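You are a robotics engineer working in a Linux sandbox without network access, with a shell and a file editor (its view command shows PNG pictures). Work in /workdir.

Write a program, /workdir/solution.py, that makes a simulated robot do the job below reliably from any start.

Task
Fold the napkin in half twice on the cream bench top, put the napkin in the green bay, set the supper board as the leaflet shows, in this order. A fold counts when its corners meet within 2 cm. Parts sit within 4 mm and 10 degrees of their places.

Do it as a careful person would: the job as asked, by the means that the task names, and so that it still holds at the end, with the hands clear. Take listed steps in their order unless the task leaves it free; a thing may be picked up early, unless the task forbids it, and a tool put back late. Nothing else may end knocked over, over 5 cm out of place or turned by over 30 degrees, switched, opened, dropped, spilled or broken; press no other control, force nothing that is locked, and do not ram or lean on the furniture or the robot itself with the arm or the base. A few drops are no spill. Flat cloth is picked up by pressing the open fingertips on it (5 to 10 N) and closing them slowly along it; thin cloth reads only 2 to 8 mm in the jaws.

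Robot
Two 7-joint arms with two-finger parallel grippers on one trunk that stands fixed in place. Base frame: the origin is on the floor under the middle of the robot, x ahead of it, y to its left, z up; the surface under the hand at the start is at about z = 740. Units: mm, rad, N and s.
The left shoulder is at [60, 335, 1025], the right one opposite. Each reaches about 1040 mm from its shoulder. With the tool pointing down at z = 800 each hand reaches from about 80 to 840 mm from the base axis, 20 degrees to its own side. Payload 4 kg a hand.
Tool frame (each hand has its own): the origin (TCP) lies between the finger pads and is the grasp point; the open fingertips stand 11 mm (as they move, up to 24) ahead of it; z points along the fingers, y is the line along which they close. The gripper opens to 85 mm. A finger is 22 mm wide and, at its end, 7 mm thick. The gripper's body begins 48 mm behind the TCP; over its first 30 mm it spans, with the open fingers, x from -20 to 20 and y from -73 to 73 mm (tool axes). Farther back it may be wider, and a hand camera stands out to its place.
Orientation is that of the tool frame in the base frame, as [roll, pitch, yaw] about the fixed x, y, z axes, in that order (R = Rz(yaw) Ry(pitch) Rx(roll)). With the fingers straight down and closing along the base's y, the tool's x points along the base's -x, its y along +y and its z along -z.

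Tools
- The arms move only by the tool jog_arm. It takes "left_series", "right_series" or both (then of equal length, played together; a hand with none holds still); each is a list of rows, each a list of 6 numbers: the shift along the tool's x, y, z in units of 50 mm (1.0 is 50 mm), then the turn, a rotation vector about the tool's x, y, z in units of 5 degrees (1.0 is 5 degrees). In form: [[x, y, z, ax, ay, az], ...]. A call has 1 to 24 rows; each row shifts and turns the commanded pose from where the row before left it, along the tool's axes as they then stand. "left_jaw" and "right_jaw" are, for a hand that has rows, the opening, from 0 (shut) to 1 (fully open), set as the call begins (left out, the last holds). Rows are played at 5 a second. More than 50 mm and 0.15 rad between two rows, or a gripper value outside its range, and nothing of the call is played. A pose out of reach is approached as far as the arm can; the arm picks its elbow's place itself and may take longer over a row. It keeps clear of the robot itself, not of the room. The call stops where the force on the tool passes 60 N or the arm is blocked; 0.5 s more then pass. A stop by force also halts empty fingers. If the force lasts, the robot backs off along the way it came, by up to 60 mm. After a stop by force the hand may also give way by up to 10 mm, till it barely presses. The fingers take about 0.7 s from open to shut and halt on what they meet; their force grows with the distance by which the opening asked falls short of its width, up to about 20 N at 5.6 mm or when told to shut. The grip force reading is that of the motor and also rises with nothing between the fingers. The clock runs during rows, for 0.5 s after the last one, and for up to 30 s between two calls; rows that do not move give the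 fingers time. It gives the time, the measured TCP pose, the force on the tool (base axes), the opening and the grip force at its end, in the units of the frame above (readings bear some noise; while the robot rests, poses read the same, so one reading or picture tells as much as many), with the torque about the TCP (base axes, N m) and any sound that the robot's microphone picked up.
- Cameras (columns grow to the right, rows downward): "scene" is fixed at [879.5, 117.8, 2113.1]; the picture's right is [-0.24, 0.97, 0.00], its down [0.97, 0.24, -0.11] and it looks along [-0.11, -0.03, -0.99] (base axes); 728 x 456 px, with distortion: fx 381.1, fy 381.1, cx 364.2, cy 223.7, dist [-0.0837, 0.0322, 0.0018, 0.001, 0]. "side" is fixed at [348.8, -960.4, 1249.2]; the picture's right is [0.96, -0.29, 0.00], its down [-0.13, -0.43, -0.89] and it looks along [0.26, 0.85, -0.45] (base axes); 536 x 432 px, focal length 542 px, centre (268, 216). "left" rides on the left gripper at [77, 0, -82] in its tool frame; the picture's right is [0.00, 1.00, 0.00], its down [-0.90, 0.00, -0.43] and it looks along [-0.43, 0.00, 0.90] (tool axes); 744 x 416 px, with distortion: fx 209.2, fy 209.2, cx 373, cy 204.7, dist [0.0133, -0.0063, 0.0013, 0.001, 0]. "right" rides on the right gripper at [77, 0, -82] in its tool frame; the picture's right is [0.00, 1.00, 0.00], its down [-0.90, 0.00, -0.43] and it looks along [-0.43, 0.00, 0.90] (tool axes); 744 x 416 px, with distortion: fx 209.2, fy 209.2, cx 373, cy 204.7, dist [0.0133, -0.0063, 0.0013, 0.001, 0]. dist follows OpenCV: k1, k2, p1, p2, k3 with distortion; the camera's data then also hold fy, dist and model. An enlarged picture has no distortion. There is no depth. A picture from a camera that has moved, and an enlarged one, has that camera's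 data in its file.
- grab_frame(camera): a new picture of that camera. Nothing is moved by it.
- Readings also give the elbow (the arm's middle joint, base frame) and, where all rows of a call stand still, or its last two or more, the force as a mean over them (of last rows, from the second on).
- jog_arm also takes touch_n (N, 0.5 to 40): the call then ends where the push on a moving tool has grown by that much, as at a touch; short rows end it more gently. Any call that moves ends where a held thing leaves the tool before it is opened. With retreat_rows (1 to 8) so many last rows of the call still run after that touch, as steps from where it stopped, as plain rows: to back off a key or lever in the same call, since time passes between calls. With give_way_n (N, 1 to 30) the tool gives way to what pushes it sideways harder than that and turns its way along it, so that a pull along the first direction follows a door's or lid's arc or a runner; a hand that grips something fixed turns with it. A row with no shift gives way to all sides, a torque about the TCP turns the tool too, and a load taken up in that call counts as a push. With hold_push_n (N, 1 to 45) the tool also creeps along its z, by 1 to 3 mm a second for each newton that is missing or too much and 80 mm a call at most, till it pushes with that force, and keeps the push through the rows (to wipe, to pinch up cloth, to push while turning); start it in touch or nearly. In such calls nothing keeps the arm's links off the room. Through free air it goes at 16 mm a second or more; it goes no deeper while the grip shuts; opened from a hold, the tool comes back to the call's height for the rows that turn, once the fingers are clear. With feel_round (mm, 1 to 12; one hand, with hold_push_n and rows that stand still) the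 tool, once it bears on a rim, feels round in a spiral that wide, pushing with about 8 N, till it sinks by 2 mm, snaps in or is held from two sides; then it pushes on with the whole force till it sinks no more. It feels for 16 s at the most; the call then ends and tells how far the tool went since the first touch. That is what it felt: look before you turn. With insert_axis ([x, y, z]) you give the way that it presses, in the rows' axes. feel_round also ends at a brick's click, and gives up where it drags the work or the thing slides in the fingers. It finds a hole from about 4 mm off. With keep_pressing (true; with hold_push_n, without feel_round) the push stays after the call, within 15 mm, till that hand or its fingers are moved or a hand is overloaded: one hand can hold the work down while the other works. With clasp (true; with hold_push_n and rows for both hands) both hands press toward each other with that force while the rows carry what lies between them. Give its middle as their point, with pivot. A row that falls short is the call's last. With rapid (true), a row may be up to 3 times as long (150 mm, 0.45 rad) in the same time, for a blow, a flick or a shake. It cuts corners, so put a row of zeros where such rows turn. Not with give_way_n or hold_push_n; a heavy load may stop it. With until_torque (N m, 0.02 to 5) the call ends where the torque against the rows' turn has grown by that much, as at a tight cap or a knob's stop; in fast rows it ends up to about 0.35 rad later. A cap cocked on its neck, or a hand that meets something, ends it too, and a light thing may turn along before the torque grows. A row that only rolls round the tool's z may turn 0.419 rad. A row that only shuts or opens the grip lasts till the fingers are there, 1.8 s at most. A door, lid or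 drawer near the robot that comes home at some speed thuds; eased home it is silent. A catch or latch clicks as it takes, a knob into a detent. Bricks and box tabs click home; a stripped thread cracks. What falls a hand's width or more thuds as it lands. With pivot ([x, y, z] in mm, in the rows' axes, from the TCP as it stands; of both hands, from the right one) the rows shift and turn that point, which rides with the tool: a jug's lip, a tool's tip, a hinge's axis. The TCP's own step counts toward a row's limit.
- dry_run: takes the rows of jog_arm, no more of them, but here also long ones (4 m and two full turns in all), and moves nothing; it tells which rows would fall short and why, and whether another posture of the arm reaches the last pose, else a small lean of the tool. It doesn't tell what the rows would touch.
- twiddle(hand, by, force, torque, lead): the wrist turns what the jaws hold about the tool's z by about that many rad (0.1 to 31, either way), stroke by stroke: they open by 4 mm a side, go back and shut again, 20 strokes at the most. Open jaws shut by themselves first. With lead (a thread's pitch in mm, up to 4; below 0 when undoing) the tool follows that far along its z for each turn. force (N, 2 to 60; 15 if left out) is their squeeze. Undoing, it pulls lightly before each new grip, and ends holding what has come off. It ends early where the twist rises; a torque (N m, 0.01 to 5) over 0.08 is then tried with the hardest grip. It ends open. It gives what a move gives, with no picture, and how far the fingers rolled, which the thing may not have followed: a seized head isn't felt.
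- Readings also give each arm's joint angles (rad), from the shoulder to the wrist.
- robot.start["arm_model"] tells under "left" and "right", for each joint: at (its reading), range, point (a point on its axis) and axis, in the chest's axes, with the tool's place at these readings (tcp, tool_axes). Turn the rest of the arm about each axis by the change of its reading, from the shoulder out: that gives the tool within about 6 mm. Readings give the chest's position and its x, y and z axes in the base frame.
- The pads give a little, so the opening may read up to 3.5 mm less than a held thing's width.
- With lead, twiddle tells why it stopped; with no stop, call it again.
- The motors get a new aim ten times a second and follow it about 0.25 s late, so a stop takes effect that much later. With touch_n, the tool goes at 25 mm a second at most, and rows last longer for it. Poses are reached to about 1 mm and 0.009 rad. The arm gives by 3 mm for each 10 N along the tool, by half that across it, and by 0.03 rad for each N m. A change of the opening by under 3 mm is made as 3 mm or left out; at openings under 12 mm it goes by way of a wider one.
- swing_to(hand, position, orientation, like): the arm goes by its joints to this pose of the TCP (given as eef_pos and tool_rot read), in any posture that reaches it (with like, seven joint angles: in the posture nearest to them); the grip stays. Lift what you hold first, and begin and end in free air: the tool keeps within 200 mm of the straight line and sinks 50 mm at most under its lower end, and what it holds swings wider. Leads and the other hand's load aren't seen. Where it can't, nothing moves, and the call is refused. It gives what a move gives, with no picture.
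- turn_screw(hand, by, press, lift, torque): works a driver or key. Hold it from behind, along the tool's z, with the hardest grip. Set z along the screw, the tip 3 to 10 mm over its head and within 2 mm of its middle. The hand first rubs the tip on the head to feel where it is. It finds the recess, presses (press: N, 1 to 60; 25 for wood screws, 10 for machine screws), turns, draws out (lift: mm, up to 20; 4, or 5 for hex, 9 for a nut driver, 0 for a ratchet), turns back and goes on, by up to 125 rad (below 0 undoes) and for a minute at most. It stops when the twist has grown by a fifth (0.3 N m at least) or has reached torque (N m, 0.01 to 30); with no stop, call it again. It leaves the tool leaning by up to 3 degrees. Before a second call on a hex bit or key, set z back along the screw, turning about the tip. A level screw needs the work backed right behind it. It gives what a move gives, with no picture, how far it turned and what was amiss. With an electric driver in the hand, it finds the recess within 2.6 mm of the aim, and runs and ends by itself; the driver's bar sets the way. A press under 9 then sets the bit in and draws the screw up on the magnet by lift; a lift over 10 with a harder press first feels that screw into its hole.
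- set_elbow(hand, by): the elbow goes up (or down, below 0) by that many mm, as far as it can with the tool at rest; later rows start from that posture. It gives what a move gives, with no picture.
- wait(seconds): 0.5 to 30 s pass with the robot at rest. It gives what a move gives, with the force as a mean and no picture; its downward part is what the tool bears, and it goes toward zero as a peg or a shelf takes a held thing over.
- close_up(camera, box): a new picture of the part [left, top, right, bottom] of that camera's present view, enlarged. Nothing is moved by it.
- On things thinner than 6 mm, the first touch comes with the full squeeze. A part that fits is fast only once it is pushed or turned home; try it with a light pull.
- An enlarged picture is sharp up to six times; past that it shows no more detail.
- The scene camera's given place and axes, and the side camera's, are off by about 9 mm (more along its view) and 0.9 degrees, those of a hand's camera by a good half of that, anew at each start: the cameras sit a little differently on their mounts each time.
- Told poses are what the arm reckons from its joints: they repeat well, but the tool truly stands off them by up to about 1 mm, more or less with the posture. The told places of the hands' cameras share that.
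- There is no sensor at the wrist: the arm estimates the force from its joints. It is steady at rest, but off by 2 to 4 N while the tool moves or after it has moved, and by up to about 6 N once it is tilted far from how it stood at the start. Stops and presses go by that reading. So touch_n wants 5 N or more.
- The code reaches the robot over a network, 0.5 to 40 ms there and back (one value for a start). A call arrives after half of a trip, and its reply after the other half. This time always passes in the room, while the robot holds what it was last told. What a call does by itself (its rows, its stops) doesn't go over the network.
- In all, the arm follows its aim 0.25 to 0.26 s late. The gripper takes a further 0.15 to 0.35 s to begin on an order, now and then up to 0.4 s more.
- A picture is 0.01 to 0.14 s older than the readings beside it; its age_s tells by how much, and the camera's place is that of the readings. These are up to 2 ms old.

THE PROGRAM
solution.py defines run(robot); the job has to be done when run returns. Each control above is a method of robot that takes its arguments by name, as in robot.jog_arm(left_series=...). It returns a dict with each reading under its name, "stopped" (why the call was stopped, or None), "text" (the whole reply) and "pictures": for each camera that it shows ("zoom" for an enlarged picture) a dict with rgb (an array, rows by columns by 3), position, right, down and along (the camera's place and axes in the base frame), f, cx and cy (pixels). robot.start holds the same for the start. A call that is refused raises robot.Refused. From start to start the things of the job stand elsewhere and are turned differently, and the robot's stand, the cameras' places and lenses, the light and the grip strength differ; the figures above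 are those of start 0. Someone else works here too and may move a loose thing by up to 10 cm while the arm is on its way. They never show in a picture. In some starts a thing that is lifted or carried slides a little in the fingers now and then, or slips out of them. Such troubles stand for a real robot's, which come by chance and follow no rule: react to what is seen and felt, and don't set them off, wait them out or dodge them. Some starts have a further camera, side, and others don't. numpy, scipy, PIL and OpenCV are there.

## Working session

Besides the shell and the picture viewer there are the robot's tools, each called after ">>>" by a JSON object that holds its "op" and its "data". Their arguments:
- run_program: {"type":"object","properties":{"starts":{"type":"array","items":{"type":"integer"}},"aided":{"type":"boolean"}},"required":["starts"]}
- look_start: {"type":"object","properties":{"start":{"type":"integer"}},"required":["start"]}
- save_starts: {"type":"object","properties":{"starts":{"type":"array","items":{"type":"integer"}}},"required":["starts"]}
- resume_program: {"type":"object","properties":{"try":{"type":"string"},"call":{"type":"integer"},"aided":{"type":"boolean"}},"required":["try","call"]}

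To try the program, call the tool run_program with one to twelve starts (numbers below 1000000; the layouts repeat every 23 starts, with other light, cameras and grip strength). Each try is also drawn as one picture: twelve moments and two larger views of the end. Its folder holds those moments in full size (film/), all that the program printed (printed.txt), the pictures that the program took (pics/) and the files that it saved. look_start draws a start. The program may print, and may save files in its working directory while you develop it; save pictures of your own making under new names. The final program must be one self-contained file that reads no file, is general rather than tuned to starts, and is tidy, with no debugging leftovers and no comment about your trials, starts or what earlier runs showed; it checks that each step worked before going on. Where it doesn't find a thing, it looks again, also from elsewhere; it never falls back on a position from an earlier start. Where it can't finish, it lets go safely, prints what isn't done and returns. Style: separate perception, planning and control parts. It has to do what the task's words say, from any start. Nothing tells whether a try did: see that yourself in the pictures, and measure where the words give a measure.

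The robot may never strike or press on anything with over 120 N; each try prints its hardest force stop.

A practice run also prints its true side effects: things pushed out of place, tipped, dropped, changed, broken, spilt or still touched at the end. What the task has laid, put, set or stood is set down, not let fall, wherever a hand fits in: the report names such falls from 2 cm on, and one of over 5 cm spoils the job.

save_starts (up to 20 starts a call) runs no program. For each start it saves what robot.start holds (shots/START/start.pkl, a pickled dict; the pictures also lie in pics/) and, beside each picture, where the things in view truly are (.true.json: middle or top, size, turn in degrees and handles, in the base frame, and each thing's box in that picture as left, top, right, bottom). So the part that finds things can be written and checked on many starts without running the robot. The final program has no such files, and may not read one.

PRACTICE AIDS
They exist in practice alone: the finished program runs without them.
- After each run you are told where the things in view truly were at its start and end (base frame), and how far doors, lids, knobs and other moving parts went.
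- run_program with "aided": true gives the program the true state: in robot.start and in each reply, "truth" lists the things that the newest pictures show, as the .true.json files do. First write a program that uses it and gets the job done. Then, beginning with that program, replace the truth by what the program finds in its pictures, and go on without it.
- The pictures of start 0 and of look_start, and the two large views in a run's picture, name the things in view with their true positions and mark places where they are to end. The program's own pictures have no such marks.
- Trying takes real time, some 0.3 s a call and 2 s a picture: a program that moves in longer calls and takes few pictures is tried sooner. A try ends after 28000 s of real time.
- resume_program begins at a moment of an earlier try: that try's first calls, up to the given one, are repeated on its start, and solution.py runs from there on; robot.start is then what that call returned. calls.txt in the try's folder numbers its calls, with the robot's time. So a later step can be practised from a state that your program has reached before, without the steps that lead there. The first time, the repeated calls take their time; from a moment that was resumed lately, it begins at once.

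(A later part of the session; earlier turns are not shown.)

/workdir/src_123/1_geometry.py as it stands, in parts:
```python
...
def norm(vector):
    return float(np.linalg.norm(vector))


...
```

View /workdir/runs/123_start164/film.png

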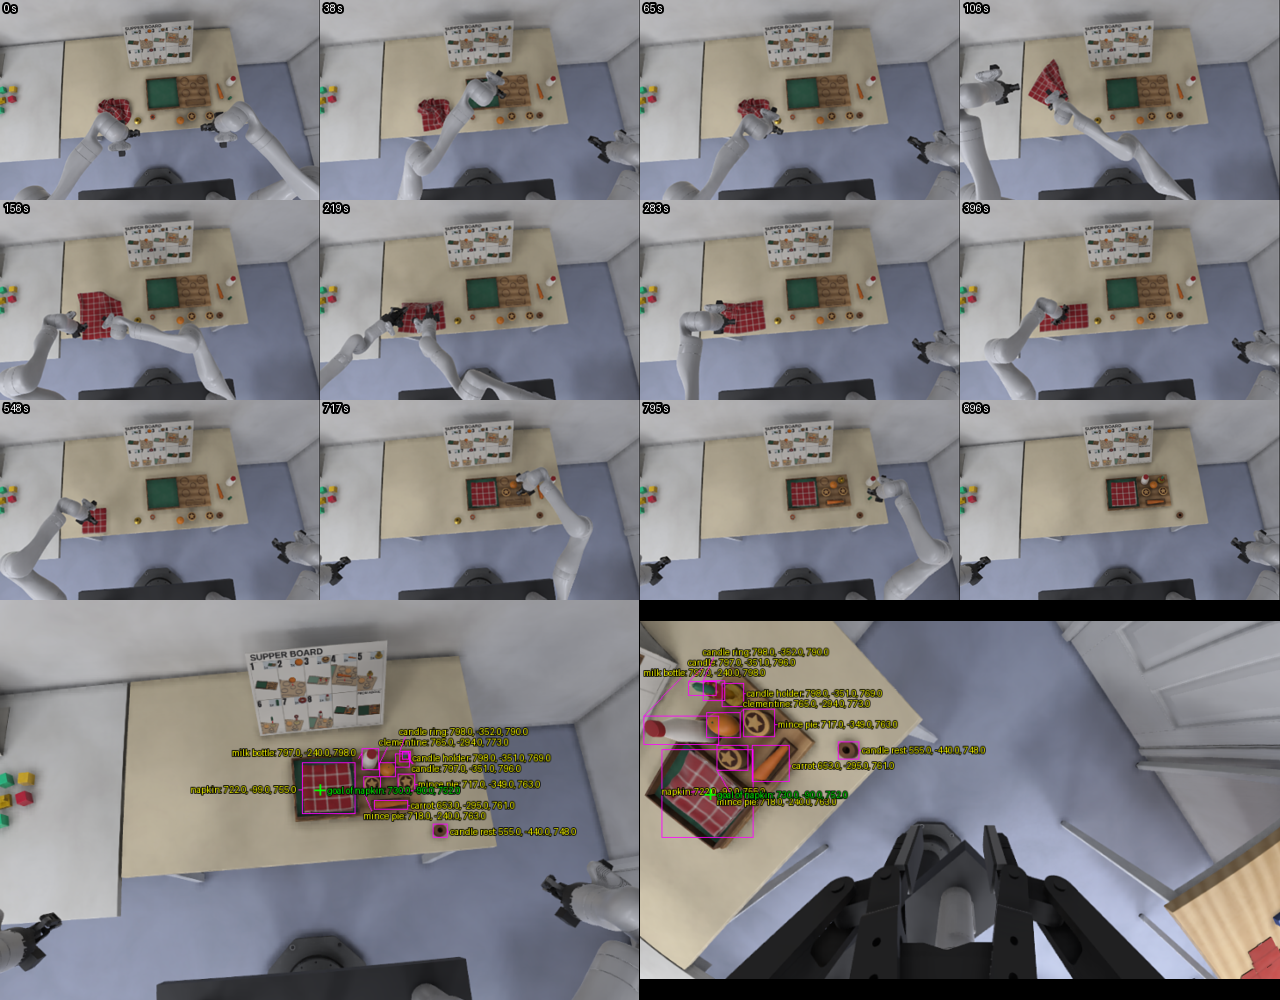

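>>> {"op": "run_program", "data": {"starts": [166,167,168,169,170,171,172,173,174,175,176]}}

```text
start 166: the program ran to its end; ended at 824 s after 596 calls; force stops 0; side effects: none; picture: runs/124_start166/film.png
truly, at the start (base frame, mm): napkin middle [753.0, -354.0, 755.0], its own corners [[804.0, -353.0, 741.0], [780.0, -435.0, 741.0], [687.0, -448.0, 741.0], [738.0, -213.0, 742.0]], 36% lying open; cream bench top top [651.0, -608.0, 740.0], turned -135.0 degrees; green bay top [523.0, -580.0, 752.0], turned -135.0 degrees; milk bottle middle [167.0, -833.0, 786.0], turned 16.0 degrees; candle holder middle [401.0, -449.0, 757.0], turned -133.0 degrees; clementine middle [351.0, -497.0, 760.0], turned -149.0 degrees; mince pie middle [269.0, -593.0, 751.0], turned -19.0 degrees; mince pie middle [109.0, -776.0, 751.0], turned 119.0 degrees; candle middle [243.0, -671.0, 766.0], turned 54.0 degrees; candle ring middle [484.0, -370.0, 744.0], turned 135.0 degrees; carrot middle [304.0, -891.0, 749.0], turned -49.0 degrees; candle rest middle [152.0, -704.0, 748.0], turned -135.0 degrees; supper board middle [453.0, -651.0, 753.0], turned -135.0 degrees
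truly, at the end (base frame, mm): napkin middle [525.0, -572.0, 755.0], its own corners [[528.0, -464.0, 754.0], [520.0, -466.0, 754.0], [521.0, -464.0, 753.0], [529.0, -469.0, 758.0]], 27% lying open; cream bench top top [651.0, -608.0, 740.0], turned -135.0 degrees; green bay top [523.0, -580.0, 752.0], turned -135.0 degrees; milk bottle middle [465.0, -733.0, 798.0], turned 49.0 degrees; candle holder middle [386.0, -811.0, 769.0], turned -160.0 degrees; clementine middle [403.0, -749.0, 772.0], turned 165.0 degrees; mince pie middle [330.0, -755.0, 763.0], turned 7.0 degrees; mince pie middle [409.0, -677.0, 763.0], turned 81.0 degrees; candle middle [386.0, -811.0, 796.0], turned 58.0 degrees; candle ring middle [385.0, -811.0, 790.0], turned 105.0 degrees; carrot middle [322.0, -670.0, 761.0], turned -134.0 degrees; supper board middle [453.0, -651.0, 753.0], turned -135.0 degrees; candle rest middle [152.0, -704.0, 748.0], turned -135.0 degrees

start 167: the program ran to its end; ended at 930 s after 598 calls; force stops 0; side effects: none; picture: runs/124_start167/film.png
truly, at the start (base frame, mm): napkin middle [654.0, 384.0, 755.0], its own corners [[666.0, 423.0, 741.0], [736.0, 400.0, 748.0], [720.0, 277.0, 742.0], [533.0, 435.0, 741.0]], 34% lying open; cream bench top top [840.0, 130.0, 740.0], turned -90.0 degrees; green bay top [730.0, 60.0, 752.0], turned -90.0 degrees; milk bottle middle [773.0, -344.0, 786.0], turned 29.0 degrees; candle holder middle [575.0, 221.0, 757.0], turned -179.0 degrees; clementine middle [559.0, -67.0, 760.0], turned -16.0 degrees; mince pie middle [558.0, -204.0, 751.0], turned 167.0 degrees; mince pie middle [630.0, -401.0, 751.0], turned -57.0 degrees; candle middle [594.0, -136.0, 766.0], turned -63.0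 degrees; candle ring middle [549.0, 19.0, 744.0], turned 142.0 degrees; carrot middle [648.0, -315.0, 749.0], turned -11.0 degrees; candle rest middle [555.0, -290.0, 748.0], turned -90.0 degrees; supper board middle [730.0, -40.0, 753.0], turned -90.0 degrees
truly, at the end (base frame, mm): napkin middle [725.0, 68.0, 754.0], its own corners [[648.0, 146.0, 753.0], [657.0, 144.0, 756.0], [647.0, 143.0, 755.0], [651.0, 145.0, 754.0]], 27% lying open; cream bench top top [840.0, 130.0, 740.0], turned -90.0 degrees; green bay top [730.0, 60.0, 752.0], turned -90.0 degrees; milk bottle middle [798.0, -90.0, 798.0], turned 46.0 degrees; candle holder middle [798.0, -200.0, 769.0], turned 116.0 degrees; clementine middle [765.0, -145.0, 772.0], turned -22.0 degrees; mince pie middle [720.0, -199.0, 766.0], turned -162.0 degrees; mince pie middle [719.0, -90.0, 763.0], turned 55.0 degrees; candle middle [798.0, -200.0, 796.0], turned -70.0 degrees; candle ring middle [797.0, -201.0, 790.0], turned 90.0 degrees; carrot middle [652.0, -146.0, 761.0], turned -90.0 degrees

start 168: the program ran to its end; ended at 745 s after 525 calls; force stops 0; side effects: none; picture: runs/124_start168/film.png
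truly, at the start (base frame, mm): napkin middle [649.0, 192.0, 755.0], its own corners [[659.0, 237.0, 741.0], [735.0, 202.0, 746.0], [721.0, 75.0, 745.0], [511.0, 228.0, 741.0]], 37% lying open; cream bench top top [840.0, -70.0, 740.0], turned -90.0 degrees; green bay top [730.0, -140.0, 752.0], turned -90.0 degrees; milk bottle middle [568.0, -401.0, 786.0], turned -45.0 degrees; candle holder middle [524.0, -99.0, 757.0], turned -80.0 degrees; clementine middle [558.0, -193.0, 760.0], turned 37.0 degrees; mince pie middle [568.0, -293.0, 751.0], turned -105.0 degrees; mince pie middle [590.0, -588.0, 751.0], turned 111.0 degrees; candle middle [855.0, -500.0, 766.0], turned 33.0 degrees; candle ring middle [570.0, -35.0, 744.0], turned -85.0 degrees; carrot middle [712.0, -516.0, 749.0], turned -10.0 degrees; candle rest middle [555.0, -490.0, 748.0], turned -90.0 degrees; supper board middle [730.0, -240.0, 753.0], turned -90.0 degrees
truly, at the end (base frame, mm): napkin middle [725.0, -148.0, 754.0], its own corners [[654.0, -227.0, 755.0], [652.0, -223.0, 756.0], [649.0, -225.0, 753.0], [648.0, -224.0, 754.0]], 27% lying open; cream bench top top [840.0, -70.0, 740.0], turned -90.0 degrees; green bay top [730.0, -140.0, 752.0], turned -90.0 degrees; milk bottle middle [797.0, -290.0, 798.0], turned -33.0 degrees; candle holder middle [797.0, -401.0, 769.0], turned -116.0 degrees; clementine middle [765.0, -345.0, 772.0], turned 19.0 degrees; mince pie middle [717.0, -400.0, 763.0], turned -90.0 degrees; mince pie middle [718.0, -290.0, 763.0], turned 54.0 degrees; candle middle [797.0, -401.0, 796.0], turned 34.0 degrees; candle ring middle [797.0, -401.0, 790.0], turned -154.0 degrees; carrot middle [651.0, -345.0, 761.0], turned -89.0 degrees; candle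 rest middle [555.0, -490.0, 748.0], turned -90.0 degrees

start 169: the program ran to its end; ended at 877 s after 573 calls; force stops 0; side effects: none; picture: runs/124_start169/film.png
truly, at the start (base frame, mm): napkin middle [660.0, 403.0, 755.0], its own corners [[689.0, 443.0, 741.0], [745.0, 377.0, 743.0], [669.0, 308.0, 741.0], [543.0, 480.0, 741.0]], 37% lying open; cream bench top top [840.0, 130.0, 740.0], turned -90.0 degrees; green bay top [730.0, 60.0, 752.0], turned -90.0 degrees; milk bottle middle [545.0, -205.0, 786.0], turned 152.0 degrees; candle holder middle [557.0, 162.0, 757.0], turned -35.0 degrees; clementine middle [516.0, -15.0, 760.0], turned 139.0 degrees; mince pie middle [545.0, -128.0, 751.0], turned -96.0 degrees; mince pie middle [637.0, -373.0, 751.0], turned 87.0 degrees; candle middle [595.0, 33.0, 766.0], turned 41.0 degrees; candle ring middle [528.0, 69.0, 744.0], turned 59.0 degrees; carrot middle [674.0, -282.0, 749.0], turned -3.0 degrees; candle rest middle [555.0, -290.0, 748.0], turned -90.0 degrees; supper board middle [730.0, -40.0, 753.0], turned -90.0 degrees
truly, at the end (base frame, mm): napkin middle [724.0, 68.0, 755.0], its own corners [[643.0, 148.0, 759.0], [655.0, 142.0, 757.0], [656.0, 142.0, 758.0], [643.0, 141.0, 753.0]], 26% lying open; cream bench top top [840.0, 130.0, 740.0], turned -90.0 degrees; green bay top [730.0, 60.0, 752.0], turned -90.0 degrees; milk bottle middle [798.0, -91.0, 798.0], turned 152.0 degrees; candle holder middle [798.0, -200.0, 769.0], turned -94.0 degrees; clementine middle [765.0, -145.0, 772.0], turned 121.0 degrees; mince pie middle [717.0, -200.0, 763.0], turned -162.0 degrees; mince pie middle [718.0, -89.0, 763.0], turned -161.0 degrees; candle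 middle [798.0, -200.0, 796.0], turned 37.0 degrees; candle ring middle [798.0, -199.0, 790.0], turned 27.0 degrees; carrot middle [652.0, -145.0, 761.0], turned -89.0 degrees

start 170: the program ran to its end; ended at 921 s after 619 calls; force stops 0; side effects: none; picture: runs/124_start170/film.png
truly, at the start (base frame, mm): napkin middle [692.0, 393.0, 757.0], its own corners [[718.0, 434.0, 741.0], [776.0, 372.0, 752.0], [712.0, 326.0, 741.0], [578.0, 474.0, 741.0]], 32% lying open; cream bench top top [840.0, 130.0, 740.0], turned -90.0 degrees; green bay top [730.0, 60.0, 752.0], turned -90.0 degrees; milk bottle middle [576.0, -398.0, 786.0], turned -138.0 degrees; candle holder middle [544.0, 67.0, 757.0], turned -37.0 degrees; clementine middle [568.0, -17.0, 760.0], turned -148.0 degrees; mince pie middle [576.0, -121.0, 751.0], turned 172.0 degrees; mince pie middle [695.0, -391.0, 751.0], turned -126.0 degrees; candle middle [843.0, -342.0, 766.0], turned 44.0 degrees; candle ring middle [605.0, 215.0, 744.0], turned 100.0 degrees; carrot middle [681.0, -294.0, 749.0], turned 10.0 degrees; candle rest middle [555.0, -290.0, 748.0], turned -90.0 degrees; supper board middle [730.0, -40.0, 753.0], turned -90.0 degrees
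truly, at the end (base frame, mm): napkin middle [724.0, 70.0, 754.0], its own corners [[646.0, 146.0, 753.0], [653.0, 144.0, 755.0], [647.0, 143.0, 754.0], [648.0, 146.0, 754.0]], 27% lying open; cream bench top top [840.0, 130.0, 740.0], turned -90.0 degrees; green bay top [730.0, 60.0, 752.0], turned -90.0 degrees; milk bottle middle [798.0, -90.0, 798.0], turned -115.0 degrees; candle holder middle [798.0, -200.0, 769.0], turned -96.0 degrees; clementine middle [765.0, -145.0, 772.0], turned -160.0 degrees; mince pie middle [718.0, -200.0, 763.0], turned -162.0 degrees; mince pie middle [718.0, -91.0, 763.0], turned -17.0 degrees; candle middle [797.0, -200.0, 796.0], turned 56.0 degrees; candle ring middle [797.0, -200.0, 790.0], turned 89.0 degrees; carrot middle [652.0, -145.0, 761.0], turned -90.0 degrees

start 171: the program ran to its end; ended at 793 s after 550 calls; force stops 0; side effects: none; picture: runs/124_start171/film.png
truly, at the start (base frame, mm): napkin middle [674.0, 239.0, 755.0], its own corners [[711.0, 274.0, 741.0], [757.0, 208.0, 752.0], [683.0, 139.0, 741.0], [564.0, 319.0, 741.0]], 35% lying open; cream bench top top [840.0, 30.0, 740.0], turned -90.0 degrees; green bay top [762.0, -252.0, 752.0], turned 93.0 degrees; milk bottle middle [644.0, -483.0, 786.0], turned -134.0 degrees; candle holder middle [562.0, -15.0, 757.0], turned -120.0 degrees; clementine middle [575.0, -113.0, 760.0], turned -84.0 degrees; mince pie middle [586.0, -213.0, 751.0], turned -72.0 degrees; mince pie middle [574.0, -307.0, 751.0], turned -66.0 degrees; candle middle [839.0, -455.0, 766.0], turned 6.0 degrees; candle ring middle [534.0, 66.0, 744.0], turned 114.0 degrees; carrot middle [667.0, -416.0, 749.0], turned -1.0 degrees; candle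 rest middle [555.0, -390.0, 748.0], turned -90.0 degrees; supper board middle [756.0, -152.0, 753.0], turned 93.0 degrees
truly, at the end (base frame, mm): napkin middle [755.0, -243.0, 754.0], its own corners [[673.0, -177.0, 755.0], [674.0, -175.0, 758.0], [677.0, -167.0, 753.0], [676.0, -169.0, 754.0]], 26% lying open; cream bench top top [840.0, 30.0, 740.0], turned -90.0 degrees; green bay top [762.0, -252.0, 752.0], turned 93.0 degrees; milk bottle middle [684.0, -106.0, 798.0], turned -103.0 degrees; candle holder middle [679.0, 4.0, 769.0], turned -110.0 degrees; clementine middle [715.0, -49.0, 772.0], turned -87.0 degrees; mince pie middle [759.0, 8.0, 763.0], turned -53.0 degrees; mince pie middle [765.0, -101.0, 763.0], turned -52.0 degrees; candle middle [679.0, 5.0, 796.0], turned 40.0 degrees; candle ring middle [678.0, 4.0, 790.0], turned 96.0 degrees; carrot middle [830.0, -43.0, 762.0], turned 96.0 degrees

start 172: the program ran to its end; ended at 776 s after 532 calls; force stops 0; side effects: none; picture: runs/124_start172/film.png
truly, at the start (base frame, mm): napkin middle [694.0, 276.0, 755.0], its own corners [[724.0, 315.0, 741.0], [779.0, 255.0, 745.0], [718.0, 152.0, 743.0], [599.0, 364.0, 741.0]], 33% lying open; cream bench top top [840.0, 30.0, 740.0], turned -90.0 degrees; green bay top [730.0, -40.0, 752.0], turned -90.0 degrees; milk bottle middle [604.0, -476.0, 786.0], turned 127.0 degrees; candle holder middle [582.0, -57.0, 757.0], turned 175.0 degrees; clementine middle [544.0, -134.0, 760.0], turned -94.0 degrees; mince pie middle [569.0, -215.0, 751.0], turned 65.0 degrees; mince pie middle [552.0, -315.0, 751.0], turned 88.0 degrees; candle middle [772.0, -388.0, 766.0], turned 94.0 degrees; candle ring middle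 [560.0, 22.0, 744.0], turned 45.0 degrees; carrot middle [710.0, -460.0, 749.0], turned 9.0 degrees; candle rest middle [555.0, -390.0, 748.0], turned -90.0 degrees; supper board middle [730.0, -140.0, 753.0], turned -90.0 degrees
truly, at the end (base frame, mm): napkin middle [722.0, -47.0, 754.0], its own corners [[652.0, -126.0, 755.0], [649.0, -123.0, 759.0], [648.0, -125.0, 753.0], [647.0, -125.0, 754.0]], 26% lying open; cream bench top top [840.0, 30.0, 740.0], turned -90.0 degrees; green bay top [730.0, -40.0, 752.0], turned -90.0 degrees; milk bottle middle [798.0, -191.0, 798.0], turned 150.0 degrees; candle holder middle [797.0, -300.0, 769.0], turned 131.0 degrees; clementine middle [765.0, -245.0, 772.0], turned -111.0 degrees; mince pie middle [718.0, -300.0, 763.0], turned 54.0 degrees; mince pie middle [718.0, -190.0, 763.0], turned -161.0 degrees; candle middle [796.0, -300.0, 796.0], turned 99.0 degrees; candle ring middle [797.0, -299.0, 790.0], turned 26.0 degrees; carrot middle [652.0, -245.0, 761.0], turned -90.0 degrees

start 173: the program ran to its end; ended at 803 s after 565 calls; force stops 0; side effects: none; picture: runs/124_start173/film.png
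truly, at the start (base frame, mm): napkin middle [661.0, 313.0, 756.0], its own corners [[699.0, 333.0, 741.0], [721.0, 259.0, 745.0], [661.0, 201.0, 741.0], [578.0, 415.0, 741.0]], 32% lying open; cream bench top top [840.0, 30.0, 740.0], turned -90.0 degrees; green bay top [730.0, -40.0, 752.0], turned -90.0 degrees; milk bottle middle [887.0, -368.0, 786.0], turned 152.0 degrees; candle holder middle [542.0, -38.0, 757.0], turned 69.0 degrees; clementine middle [566.0, -192.0, 760.0], turned -112.0 degrees; mince pie middle [614.0, -462.0, 751.0], turned 16.0 degrees; mince pie middle [557.0, -276.0, 751.0], turned -27.0 degrees; candle middle [800.0, -379.0, 766.0], turned -31.0 degrees; candle ring middle [537.0, 49.0, 744.0], turned 36.0 degrees; carrot middle [656.0, -388.0, 749.0], turned 1.0 degrees; candle rest middle [555.0, -390.0, 748.0], turned -90.0 degrees; supper board middle [730.0, -140.0, 753.0], turned -90.0 degrees
truly, at the end (base frame, mm): napkin middle [724.0, -48.0, 754.0], its own corners [[652.0, -126.0, 754.0], [649.0, -121.0, 759.0], [646.0, -123.0, 753.0], [647.0, -123.0, 754.0]], 27% lying open; cream bench top top [840.0, 30.0, 740.0], turned -90.0 degrees; green bay top [730.0, -40.0, 752.0], turned -90.0 degrees; milk bottle middle [799.0, -190.0, 798.0], turned 164.0 degrees; candle holder middle [798.0, -301.0, 769.0], turned 31.0 degrees; clementine middle [765.0, -245.0, 772.0], turned -124.0 degrees; mince pie middle [717.0, -189.0, 763.0], turned -18.0 degrees; mince pie middle [718.0, -300.0, 763.0], turned -17.0 degrees; candle middle [798.0, -302.0, 796.0], turned -26.0 degrees; candle ring middle [799.0, -302.0, 790.0], turned 31.0 degrees; carrot middle [652.0, -245.0, 761.0], turned -90.0 degrees

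start 174: the program ran to its end; ended at 781 s after 533 calls; force stops 0; side effects: none; picture: runs/124_start174/film.png
truly, at the start (base frame, mm): napkin middle [662.0, 179.0, 755.0], its own corners [[688.0, 211.0, 741.0], [744.0, 184.0, 755.0], [686.0, 71.0, 741.0], [555.0, 270.0, 741.0]], 36% lying open; cream bench top top [840.0, -20.0, 740.0], turned -90.0 degrees; green bay top [730.0, -90.0, 752.0], turned -90.0 degrees; milk bottle middle [762.0, -494.0, 786.0], turned 173.0 degrees; candle holder middle [526.0, -106.0, 757.0], turned 55.0 degrees; clementine middle [568.0, -190.0, 760.0], turned 46.0 degrees; mince pie middle [555.0, -358.0, 751.0], turned 1.0 degrees; mince pie middle [650.0, -544.0, 751.0], turned 27.0 degrees; candle middle [574.0, -266.0, 766.0], turned 143.0 degrees; candle ring middle [516.0, 31.0, 744.0], turned 169.0 degrees; carrot middle [649.0, -446.0, 749.0], turned -3.0 degrees; candle rest middle [555.0, -440.0, 748.0], turned -90.0 degrees; supper board middle [730.0, -190.0, 753.0], turned -90.0 degrees
truly, at the end (base frame, mm): napkin middle [723.0, -97.0, 754.0], its own corners [[648.0, -174.0, 754.0], [648.0, -172.0, 755.0], [651.0, -170.0, 756.0], [645.0, -176.0, 753.0]], 26% lying open; cream bench top top [840.0, -20.0, 740.0], turned -90.0 degrees; green bay top [730.0, -90.0, 752.0], turned -90.0 degrees; milk bottle middle [798.0, -240.0, 798.0], turned -168.0 degrees; candle holder middle [799.0, -350.0, 769.0], turned 19.0 degrees; clementine middle [765.0, -295.0, 772.0], turned 15.0 degrees; mince pie middle [717.0, -350.0, 763.0], turned -18.0 degrees; mince pie middle [718.0, -241.0, 763.0], turned -18.0 degrees; candle middle [800.0, -349.0, 796.0], turned 135.0 degrees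; candle ring middle [799.0, -350.0, 790.0], turned 148.0 degrees; carrot middle [652.0, -295.0, 761.0], turned -89.0 degrees; candle rest middle [555.0, -440.0, 748.0], turned -90.0 degrees

start 175: the program ran to its end; ended at 1106 s after 688 calls; force stops 0; side effects: none; picture: runs/124_start175/film.png
truly, at the start (base frame, mm): napkin middle [694.0, 251.0, 756.0], its own corners [[720.0, 286.0, 741.0], [774.0, 223.0, 747.0], [716.0, 141.0, 741.0], [591.0, 336.0, 741.0]], 36% lying open; cream bench top top [840.0, 30.0, 740.0], turned -90.0 degrees; green bay top [730.0, -40.0, 752.0], turned -90.0 degrees; milk bottle middle [871.0, -485.0, 786.0], turned -128.0 degrees; candle holder middle [554.0, -31.0, 757.0], turned -26.0 degrees; clementine middle [560.0, -184.0, 760.0], turned -33.0 degrees; mince pie middle [750.0, -488.0, 751.0], turned 84.0 degrees; mince pie middle [547.0, -307.0, 751.0], turned 68.0 degrees; candle middle [859.0, -392.0, 766.0], turned 101.0 degrees; candle ring middle [519.0, 95.0, 744.0], turned -33.0 degrees; carrot middle [756.0, -383.0, 749.0], turned -1.0 degrees; candle rest middle [555.0, -390.0, 748.0], turned -90.0 degrees; supper board middle [730.0, -140.0, 753.0], turned -90.0 degrees
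truly, at the end (base frame, mm): napkin middle [725.0, -35.0, 755.0], its own corners [[645.0, 42.0, 755.0], [653.0, 42.0, 756.0], [656.0, 41.0, 757.0], [642.0, 35.0, 753.0]], 25% lying open; cream bench top top [840.0, 30.0, 740.0], turned -90.0 degrees; green bay top [730.0, -40.0, 752.0], turned -90.0 degrees; milk bottle middle [798.0, -190.0, 798.0], turned -104.0 degrees; candle holder middle [798.0, -300.0, 769.0], turned -73.0 degrees; clementine middle [765.0, -245.0, 772.0], turned -45.0 degrees; mince pie middle [718.0, -300.0, 763.0], turned 126.0 degrees; mince pie middle [719.0, -190.0, 763.0], turned -18.0 degrees; candle middle [798.0, -300.0, 796.0], turned 100.0 degrees; candle ring middle [799.0, -300.0, 790.0], turned -90.0 degrees; carrot middle [652.0, -246.0, 761.0], turned -90.0 degrees

start 176: the program ran to its end; ended at 798 s after 541 calls; force stops 0; side effects: none; picture: runs/124_start176/film.png
truly, at the start (base frame, mm): napkin middle [678.0, 380.0, 755.0], its own corners [[689.0, 426.0, 741.0], [766.0, 390.0, 741.0], [739.0, 265.0, 741.0], [550.0, 437.0, 741.0]], 35% lying open; cream bench top top [840.0, 130.0, 740.0], turned -90.0 degrees; green bay top [739.0, -119.0, 752.0], turned 85.0 degrees; milk bottle middle [865.0, -383.0, 786.0], turned -39.0 degrees; candle holder middle [581.0, 87.0, 757.0], turned -80.0 degrees; clementine middle [540.0, -89.0, 760.0], turned -168.0 degrees; mince pie middle [696.0, -371.0, 751.0], turned 137.0 degrees; mince pie middle [575.0, -176.0, 751.0], turned -79.0 degrees; candle middle [511.0, -29.0, 766.0], turned -147.0 degrees; candle ring middle [562.0, 232.0, 744.0], turned -71.0 degrees; carrot middle [727.0, -264.0, 749.0], turned 0.0 degrees; candle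 rest middle [555.0, -290.0, 748.0], turned -90.0 degrees; supper board middle [748.0, -19.0, 753.0], turned 85.0 degrees
truly, at the end (base frame, mm): napkin middle [733.0, -111.0, 754.0], its own corners [[661.0, -33.0, 758.0], [665.0, -30.0, 758.0], [662.0, -30.0, 753.0], [664.0, -27.0, 755.0]], 26% lying open; cream bench top top [840.0, 130.0, 740.0], turned -90.0 degrees; green bay top [739.0, -119.0, 752.0], turned 85.0 degrees; milk bottle middle [684.0, 37.0, 798.0], turned -4.0 degrees; candle holder middle [694.0, 147.0, 769.0], turned -73.0 degrees; clementine middle [722.0, 88.0, 772.0], turned -148.0 degrees; mince pie middle [775.0, 140.0, 763.0], turned 157.0 degrees; mince pie middle [765.0, 30.0, 763.0], turned -132.0 degrees; candle middle [694.0, 147.0, 796.0], turned -128.0 degrees; candle ring middle [694.0, 147.0, 790.0], turned -97.0 degrees; carrot middle [836.0, 79.0, 762.0], turned 86.0 degrees
```

```bash
cd /workdir; for s in $(seq 166 176); do echo "$s: [$(cat runs/124_start$s/printed.txt)]"; done; python3 - <<'E'
import numpy as np
from itertools import combinations
D={
166:((523,-580),-135,[[528,-464,754],[520,-466,754],[521,-464,753],[529,-469,758]],(525,-572),[(465,-733),(386,-811),(403,-749),(330,-755),(409,-677),(386,-811),(385,-811),(322,-670)],-134),
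167:((730,60),-90,[[648,146,753],[657,144,756],[647,143,755],[651,145,754]],(725,68),[(798,-90),(798,-200),(765,-145),(720,-199),(719,-90),(798,-200),(797,-201),(652,-146)],-90),
168:((730,-140),-90,[[654,-227,755],[652,-223,756],[649,-225,753],[648,-224,754]],(725,-148),[(797,-290),(797,-401),(765,-345),(717,-400),(718,-290),(797,-401),(797,-401),(651,-345)],-89),
169:((730,60),-90,[[643,148,759],[655,142,757],[656,142,758],[643,141,753]],(724,68),[(798,-91),(798,-200),(765,-145),(717,-200),(718,-89),(798,-200),(798,-199),(652,-145)],-89),
170:((730,60),-90,[[646,146,753],[653,144,755],[647,143,754],[648,146,754]],(724,70),[(798,-90),(798,-200),(765,-145),(718,-200),(718,-91),(797,-200),(797,-200),(652,-145)],-90),
171:((762,-252),93,[[673,-177,755],[674,-175,758],[677,-167,753],[676,-169,754]],(755,-243),[(684,-106),(679,4),(715,-49),(759,8),(765,-101),(679,5),(678,4),(830,-43)],96),
172:((730,-40),-90,[[652,-126,755],[649,-123,759],[648,-125,753],[647,-125,754]],(722,-47),[(798,-191),(797,-300),(765,-245),(718,-300),(718,-190),(796,-300),(797,-299),(652,-245)],-90),
173:((730,-40),-90,[[652,-126,754],[649,-121,759],[646,-123,753],[647,-123,754]],(724,-48),[(799,-190),(798,-301),(765,-245),(717,-189),(718,-300),(798,-302),(799,-302),(652,-245)],-90),
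174:((730,-90),-90,[[648,-174,754],[648,-172,755],[651,-170,756],[645,-176,753]],(723,-97),[(798,-240),(799,-350),(765,-295),(717,-350),(718,-241),(800,-349),(799,-350),(652,-295)],-89),
175:((730,-40),-90,[[645,42,755],[653,42,756],[656,41,757],[642,35,753]],(725,-35),[(798,-190),(798,-300),(765,-245),(718,-300),(719,-190),(798,-300),(799,-300),(652,-246)],-90),
176:((739,-119),85,[[661,-33,758],[665,-30,758],[662,-30,753],[664,-27,755]],(733,-111),[(684,37),(694,147),(722,88),(775,140),(765,30),(694,147),(694,147),(836,79)],86)}
for s,(b,y,c,m,p,cy) in D.items():
    a=np.radians(y);R=np.array([[np.cos(a),-np.sin(a)],[np.sin(a),np.cos(a)]])
    S=lambda u,v:np.array(b)+R@[u+100,v]
    seats=[[S(50,68)],[S(160,68)],[S(105,35)],[S(50,-12),S(160,-12)],[S(50,-12),S(160,-12)],[S(160,68)],[S(160,68)],[S(105,-78)]]
    e=[min(np.linalg.norm(np.array(q)-k) for k in ss) for q,ss in zip(p,seats)]
    g=max(np.linalg.norm(np.subtract(i,j)) for i,j in combinations(c,2))
    print(s,'gap',round(g,1),'napkin off',round(np.linalg.norm(np.subtract(m,b)),1),'parts',np.round(e,1),'carrot turn',cy-y)
E
cat src/2_things.py; cat pz.py; tail -150 runs/124_start167/calls.txt | cut -c1-150 | head -90
```

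```text
166: []
167: []
168: []
169: []
170: []
171: []
172: []
173: []
174: []
175: []
176: []
166 gap 10.7 napkin off 8.2 parts [1.1 1.5 0.7 0.8 0.8 1.5 2.4 0.9] carrot turn 1
167 gap 10.1 napkin off 9.4 parts [0.  0.  0.  2.2 1.  0.  1.4 1. ] carrot turn 0
168 gap 6.8 napkin off 9.4 parts [1.  1.4 0.  1.  0.  1.4 1.4 1. ] carrot turn 1
169 gap 14.4 napkin off 10.0 parts [1. 0. 0. 1. 1. 0. 1. 0.] carrot turn 1
170 gap 7.5 napkin off 11.7 parts [0. 0. 0. 0. 1. 1. 1. 0.] carrot turn 0
171 gap 11.0 napkin off 11.4 parts [2.3 1.5 1.3 1.4 1.3 1.7 2.5 0.9] carrot turn 3
172 gap 6.4 napkin off 10.6 parts [1.  1.  0.  0.  0.  2.  1.4 0. ] carrot turn 0
173 gap 7.7 napkin off 10.0 parts [1.  1.  0.  1.4 0.  2.  2.2 0. ] carrot turn 0
174 gap 9.0 napkin off 9.9 parts [0.  1.  0.  1.  1.  2.2 1.  0. ] carrot turn 1
175 gap 15.7 napkin off 7.1 parts [0. 0. 0. 0. 1. 0. 1. 1.] carrot turn 0
176 gap 7.3 napkin off 10.0 parts [0.7 1.1 0.3 1.7 1.2 1.1 1.1 1.5] carrot turn 1
# ======================================================================================
# Knowledge of the things
# ======================================================================================

BENCH_SIZE = (700.0, 1200.0)
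BENCH_COLOUR = (0.09, 0.13)
LEAFLET_FOOT = 85.0     # behind the middle of the bench; what seems to lie farther back may be a picture

SIDE = 314.0        # of the napkin
CELL = SIDE / 8     # between its white lines
HEM = 37.0          # from the last of them to its edge
HALF_FOLDED = 150.5     # from a fold to the edges that meet
STRIP = (HALF_FOLDED, 308.0)
SQUARE = (HALF_FOLDED, HALF_FOLDED)
DIAGONAL = SIDE * np.sqrt(2)
SQUARE_DIAGONAL = HALF_FOLDED * np.sqrt(2)
INSET = 33.0        # how far within a corner it is pinched

# The board's x runs from the bay to the seats, its y away from the carrot's slot.
BOARD_HALF = (205.0, 108.0)
DECK = 12.0
RIM = 4.0
BAY_MIDDLE = (-100.0, 0.0, DECK)
BAY_HALF = 96.5
BAY_WALL = 26.0
SEAT_RINGS = ((50, 68, 24.3), (160, 68, 23.3), (105, 35, 16.8), (50, -12, 23.3), (160, -12, 23.3))
SLOT = (105, -78, 60.0, 15.5)
SOCKET_FLOOR = 18.0
SOCKET_TOP = 34.0


@dataclass(frozen=True, eq=False)
class Kind:
    """A sort of loose part. Its frame stands on the surface under it, with z up."""
    name: str
    colour: str
    pieces: tuple               # convex sets of points whose outlines show; the first has the colour
    radius: float
    height: float
    grip_width: float = 0.0
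    grip_height: float = 0.0    # how far down the fingertips go
    fill: tuple = (0.7, 1.0)    # least and greatest share of the first piece that has the colour
    gap: float = 3.0            # how far apart the scraps of that colour lie
    proof: float = 0.45         # the share of its outlines that a picture has to bear out
    period: float = 0.0         # the turn after which it looks the same; 0 if any turn will do
    star: tuple = ()            # radius, height and bearing of a point of its stars
    waist: float = 0.0          # how far from its foot a tall part is taken once it has toppled


def turned(*profiles):
    return tuple(lathe(profile) for profile in profiles)


def carrot_points():
    """The carrot on its side, pointing along x, about the middle of its length."""
    points = lathe(((7.0, -54.5), (13.0, -47.5), (6.1, 49.0), (2.6, 54.5)))
    return points[:, [2, 0, 1]] @ rot([0, 0.072, 0]).T + [0, 0, 9.3]


CLEMENTINE = Kind("clementine", "orange",
                  turned([(24 * np.cos(t), 19.3 + 21.3 * np.sin(t)) for t in np.linspace(-1.2, 1.3, 21)]),
                  24.5, 40, 49, 11, proof=0.3)
PIE = Kind("mince pie", "filling", turned([(20.6, 22.7)], [(27, 18), (27.3, 19.7), (26.3, 20.4)]),
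           27.5, 23, 55, 8, fill=(0.25, 0.8), gap=7, period=2 * np.pi / 5, star=(14.5, 23, np.pi / 2))
CARROT = Kind("carrot", "orange", (carrot_points(),), 13, 26, 21, 4, period=2 * np.pi)
HOLDER = Kind("candle holder", "gold",
              turned([(22.2, 0.5), (22.2, 4.8), (11.8, 33.8)], [(11.8, 33.8)], [(8.2, 33.8)],
                     [(11.8, 17.7), (11.8, 33.8)]),
              22.5, SOCKET_TOP, 24, 14, fill=(0.5, 1.0), proof=0.25)
CANDLE = Kind("candle", "green", turned([(7.8, 0.3), (7.8, 45.6), (3.2, 51.6)]), 8, 58, 16, 25, proof=0.25, waist=31)
RING = Kind("candle ring", "red", turned([(15.7, 0), (15.7, 8.8)], [(8.6, 8.8)]),
            16, 9, 32, 1.5, fill=(0.25, 0.88), gap=9, period=np.pi / 3, star=(12.3, 9, 0))
BOTTLE = Kind("milk bottle", "red",
              turned([(15.2, 81.5), (15.2, 90.7), (14.2, 91.7)], [(23.3, 0), (23.3, 55.6)]),
              23.5, 92, 31, 74, fill=(0.88, 1.0), waist=43)
REST = Kind("candle rest", "brown", turned([(20, 0), (20, 16)], [(8.5, 16)]), 20, 16, fill=(0.6, 1.0))
KINDS = (CLEMENTINE, PIE, CARROT, HOLDER, CANDLE, RING, BOTTLE, REST)


@dataclass(frozen=True, eq=False)
class Step:
    """A part and where it goes, in the board's frame."""
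    kind: Kind
    seat: tuple
    sink: float = RIM       # how deep it sinks into its seat
    play: float = 1.5       # how far to try to each side if it meets the rim
    stacked: bool = False   # whether it goes on the part before it
    turn: float = 0.0

    def pose(self, board):
        return board @ Pose(np.array(self.seat, float), spin(self.turn))


LEAFLET = (Step(CLEMENTINE, (105, 35, DECK)),
           Step(PIE, (50, -12, DECK)),
           Step(PIE, (160, -12, DECK)),
           Step(CARROT, (105, -78, DECK), play=0),
           Step(HOLDER, (160, 68, DECK)),
           Step(CANDLE, (160, 68, DECK + SOCKET_FLOOR), SOCKET_TOP - SOCKET_FLOOR, 0.8, True),
           Step(RING, (160, 68, DECK + SOCKET_TOP), SOCKET_FLOOR + CANDLE.height - SOCKET_TOP, 0.9, True),
           Step(BOTTLE, (50, 68, DECK)))


@dataclass(eq=False)
class Part:
    kind: Kind
    pose: Pose
    support: float = 0.0    # the share of its outlines that the picture bears out

    @property
    def toppled(self):
        return self.pose.R[2, 2] < 0.5


def lying(kind, waist, yaw):
    """The pose of a tall part on its side, with its waist at this point and its top toward `yaw`."""
    return Pose(waist, spin(yaw) @ rot([0, np.pi / 2, 0])).along(0, 0, -kind.waist)


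def same_spot(part, second):
    return norm(flat(part.pose.p - second.pose.p)) < 0.8 * (part.kind.radius + second.kind.radius)


def footprint(kind):
    """Points round the underside of a part."""
    return kind.pieces[0][::6] if kind is CARROT else lathe(((kind.radius, 0),), 12)


def closing_steps(kind):
    """The openings by which the fingers close on a part; a pie takes only a slow, light squeeze."""
    return (58.0, 54.5, 51.2, 48.0) if kind is PIE else (kind.grip_width - 10,)


def squeezed(kind, axis, width):
    """The shape of a part between fingers that close along this axis: a pie gives, the others don't."""
    give = max(0.0, 1 - (width + 1.5) / kind.grip_width) if kind is PIE else 0.0
    return replace(kind, pieces=tuple(piece - give * np.outer(piece @ axis, axis) for piece in kind.pieces))


import sys,glob,json,cv2,numpy as np
# pz.py run_start lo hi cell cols : montage of all pictures numbered lo..hi
run,s=sys.argv[1].split('_'); lo,hi,w,cols=map(int,sys.argv[2:6]); ims=[]
for f in sorted(glob.glob(f'runs/{run}_start{s}/pics/*.png')):
    n=int(f.split('/')[-1].split('_')[0])
    if lo<=n<=hi:
        im=cv2.imread(f); H,W=im.shape[:2]; k=w/max(H,W); im=cv2.resize(im,(int(W*k),int(H*k)),interpolation=cv2.INTER_AREA)
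        im=np.pad(im,((0,int(w*.75)-im.shape[0] if im.shape[0]<int(w*.75) else 0),(0,w-im.shape[1]),(0,0)))[:int(w*.75)]
        cv2.putText(im,str(n),(3,14),0,.5,(0,0,255),2); ims.append(im)
while len(ims)%cols: ims.append(ims[0]*0)
cv2.imwrite('v/m.png',np.vstack([np.hstack(ims[i:i+cols]) for i in range(0,len(ims),cols)]))
449 794.1 s jog_arm
450 795.6 s jog_arm
451 796.5 s jog_arm
452 797.8 s jog_arm
453 798.5 s jog_arm
454 798.5 s close_up
455 798.6 s close_up
456 803.3 s jog_arm
457 804.0 s jog_arm
458 804.0 s close_up
459 804.1 s close_up
460 804.8 s jog_arm
461 805.7 s jog_arm
462 806.4 s jog_arm
463 806.4 s close_up
464 808.6 s jog_arm
465 810.3 s jog_arm
466 811.2 s jog_arm
467 811.2 s close_up
468 812.1 s jog_arm
469 812.9 s jog_arm
470 812.9 s close_up
471 818.5 s jog_arm
472 821.0 s jog_arm
473 821.7 s jog_arm
474 821.7 s close_up
475 822.5 s jog_arm
476 823.1 s jog_arm
477 823.2 s close_up
478 823.2 s close_up
479 824.0 s jog_arm
480 824.7 s jog_arm
481 825.4 s jog_arm
482 827.7 s jog_arm
483 828.4 s jog_arm
484 830.1 s jog_arm
485 831.0 s jog_arm
486 832.3 s jog_arm
487 833.0 s jog_arm
488 833.0 s close_up
489 833.1 s close_up
490 835.4 s jog_arm
491 836.0 s jog_arm
492 836.1 s close_up
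493 836.2 s close_up
494 837.7 s jog_arm
495 838.6 s jog_arm
496 839.3 s jog_arm
497 839.3 s close_up
498 842.1 s jog_arm
499 844.0 s jog_arm
500 844.9 s jog_arm
501 844.9 s close_up
502 845.8 s jog_arm
503 846.5 s jog_arm
504 846.5 s close_up
505 849.9 s jog_arm
506 850.6 s jog_arm
507 850.6 s close_up
508 851.5 s jog_arm
509 852.1 s jog_arm
510 852.2 s close_up
511 852.2 s close_up
512 852.9 s jog_arm
513 853.6 s jog_arm
514 854.4 s jog_arm
515 856.9 s jog_arm
516 857.7 s jog_arm
517 859.4 s jog_arm
518 860.3 s jog_arm
519 861.6 s jog_arm
520 862.3 s jog_arm
521 862.4 s close_up
522 862.4 s close_up
523 865.2 s jog_arm
524 865.9 s jog_arm
525 865.9 s close_up
526 866.0 s close_up
527 866.9 s jog_arm
528 867.8 s jog_arm
529 868.5 s jog_arm
530 868.5 s close_up
531 870.8 s jog_arm
532 872.5 s jog_arm
533 873.4 s jog_arm
534 873.4 s close_up
535 874.5 s jog_arm
536 875.2 s jog_arm
537 875.2 s close_up
538 881.2 s jog_arm
```

View /workdir/runs/124_start167/film.png

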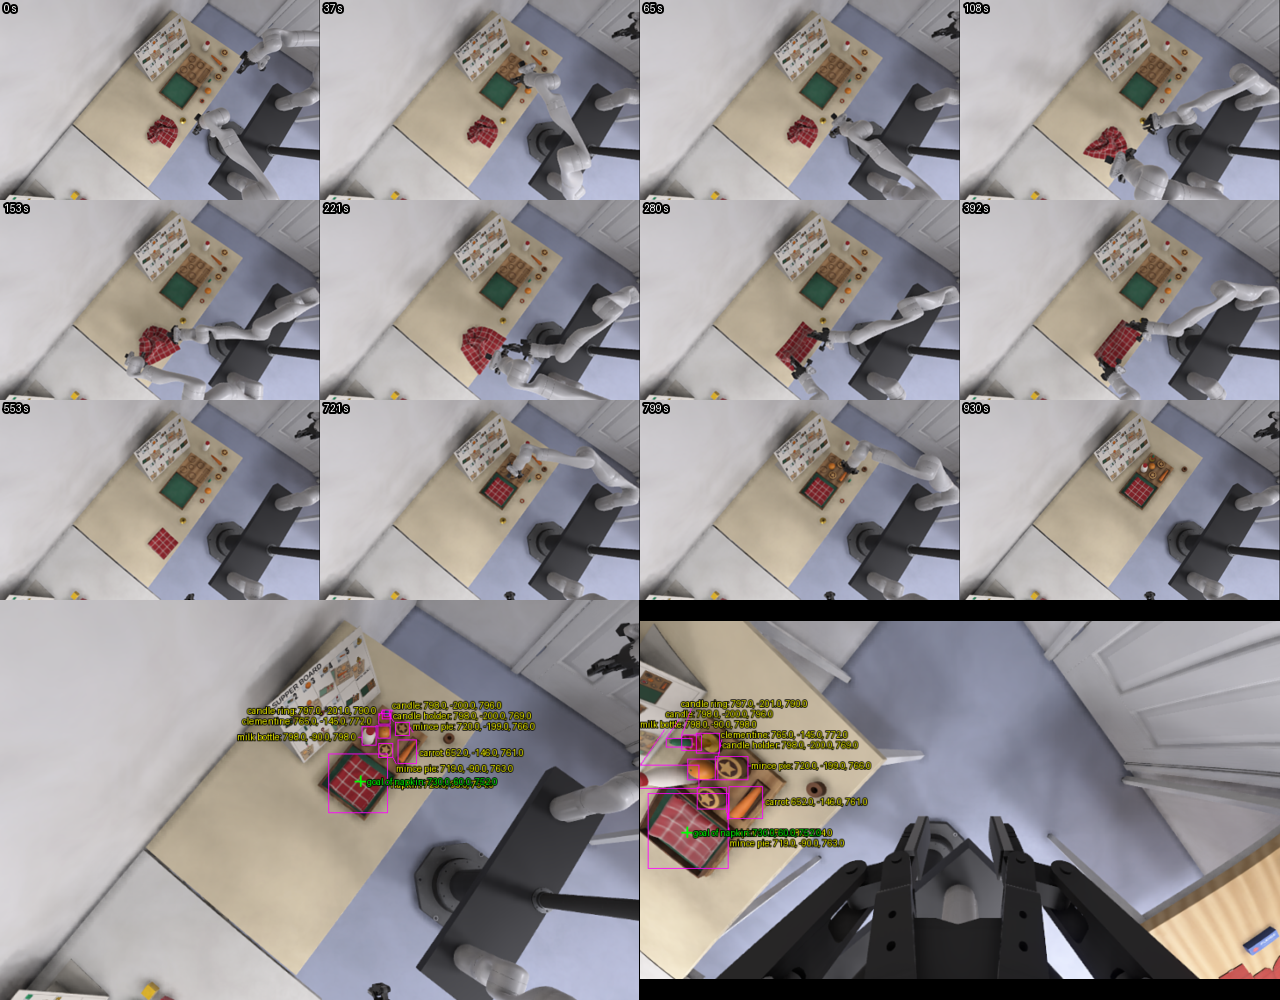

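```bash
cd /workdir; sed -n 365,450p runs/124_start167/calls.txt | awk '{printf "%s:%s:%s  ", $1,$2,$4} END{print ""}'; ls runs/124_start167/pics | grep png | tail -75 | tr '\n' ' '; cat mk.sh; cat dev_full.py; cat calib.py | head -40
```

```text
365:719.9:jog_arm  366:720.6:jog_arm  367:720.6:close_up  368:720.7:close_up  369:721.4:jog_arm  370:722.1:jog_arm  371:722.8:jog_arm  372:725.7:jog_arm  373:726.4:jog_arm  374:728.1:jog_arm  375:729.0:jog_arm  376:731.0:jog_arm  377:731.7:jog_arm  378:731.7:close_up  379:731.8:close_up  380:734.7:jog_arm  381:735.4:jog_arm  382:735.4:close_up  383:735.6:close_up  384:736.3:jog_arm  385:737.2:jog_arm  386:737.9:jog_arm  387:737.9:close_up  388:739.9:jog_arm  389:741.6:jog_arm  390:742.5:jog_arm  391:743.8:jog_arm  392:744.7:jog_arm  393:746.0:jog_arm  394:746.9:jog_arm  395:748.6:jog_arm  396:749.7:jog_arm  397:751.0:jog_arm  398:751.0:close_up  399:752.0:jog_arm  400:752.7:jog_arm  401:752.7:close_up  402:755.6:jog_arm  403:756.3:jog_arm  404:756.3:close_up  405:757.2:jog_arm  406:757.9:jog_arm  407:757.9:close_up  408:757.9:close_up  409:758.6:jog_arm  410:759.4:jog_arm  411:760.0:jog_arm  412:762.4:jog_arm  413:763.1:jog_arm  414:764.8:jog_arm  415:765.7:jog_arm  416:767.0:jog_arm  417:767.7:jog_arm  418:767.7:close_up  419:767.7:close_up  420:770.1:jog_arm  421:770.8:jog_arm  422:770.8:close_up  423:770.9:close_up  424:771.6:jog_arm  425:772.5:jog_arm  426:773.2:jog_arm  427:773.2:close_up  428:775.6:jog_arm  429:777.3:jog_arm  430:778.2:jog_arm  431:778.2:close_up  432:779.3:jog_arm  433:780.0:jog_arm  434:780.0:close_up  435:783.5:jog_arm  436:784.2:jog_arm  437:784.2:close_up  438:785.0:jog_arm  439:785.7:jog_arm  440:785.7:close_up  441:785.7:close_up  442:786.5:jog_arm  443:787.3:jog_arm  444:788.0:jog_arm  445:789.5:jog_arm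  446:790.2:jog_arm  447:791.9:jog_arm  448:792.8:jog_arm  449:794.1:jog_arm  450:795.6:jog_arm  
405_zoom.png 408_zoom.png 412_zoom.png 415_zoom.png 416_zoom.png 427_zoom.png 428_zoom.png 431_zoom.png 432_zoom.png 436_zoom.png 447_zoom.png 450_zoom.png 453_zoom.png 456_zoom.png 457_zoom.png 468_zoom.png 469_zoom.png 472_zoom.png 473_zoom.png 477_zoom.png 481_zoom.png 484_zoom.png 487_zoom.png 490_zoom.png 491_zoom.png 504_zoom.png 505_zoom.png 509_zoom.png 510_zoom.png 514_zoom.png 518_zoom.png 521_zoom.png 525_zoom.png 528_zoom.png 529_zoom.png 539_zoom.png 540_zoom.png 543_zoom.png 544_zoom.png 548_zoom.png 553_zoom.png 556_zoom.png 559_zoom.png 562_zoom.png 563_zoom.png 573_zoom.png 574_zoom.png 577_zoom.png 578_zoom.png 582_zoom.png 586_zoom.png 589_zoom.png 593_zoom.png 596_zoom.png 597_zoom.png 608_zoom.png 609_zoom.png 612_zoom.png 613_zoom.png 617_zoom.png 621_zoom.png 624_zoom.png 627_zoom.png 630_zoom.png 631_zoom.png 639_zoom.png 640_zoom.png 643_zoom.png 644_zoom.png 645_zoom.png 646_zoom.png 647_zoom.png 648_zoom.png 649_zoom.png 650_zoom.png cat src/[1-9]*.py devlib.py "$@" > solution.py; python3 -m py_compile solution.py
plain_run = run
def run(robot):
    LIMIT[0] = 1500
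    plain_run(Spy(robot)); DBG('END', Spy.me.n, Spy.me.time)
exec(open('t30.py').read().split('def looks')[0])
np.set_printoptions(precision=1,suppress=True)
def calib(d):
    f=f'v/cal_{os.path.basename(d)}.pkl'
    if os.path.exists(f):
        m,t,p,y=pickle.load(open(f,'rb')); return m,t,Pose.level(p,y)
    F=sorted(glob.glob(d+'/pics/*_zoom.png'))
    board=find_board(View(pic(F[0]),np.zeros(6),(0,0)))
    v=View(pic(F[1]),np.zeros(6),(0,0)); tint=bench_colour(v,board)-BENCH_COLOUR
    board=find_board(v) or board
    board,_,_=fit_board([v],board,np.zeros(6),(16,8))
    vs=[v]+[View(pic(f),np.zeros(6),tint) for f in F[2:5]]
    board,mount,agree=fit_board(vs,board,np.zeros(6),(12,8,4,3,2),free_mount=True)
    pickle.dump((mount,tint,board.p,board.yaw),open(f,'wb')); return mount,tint,board
```

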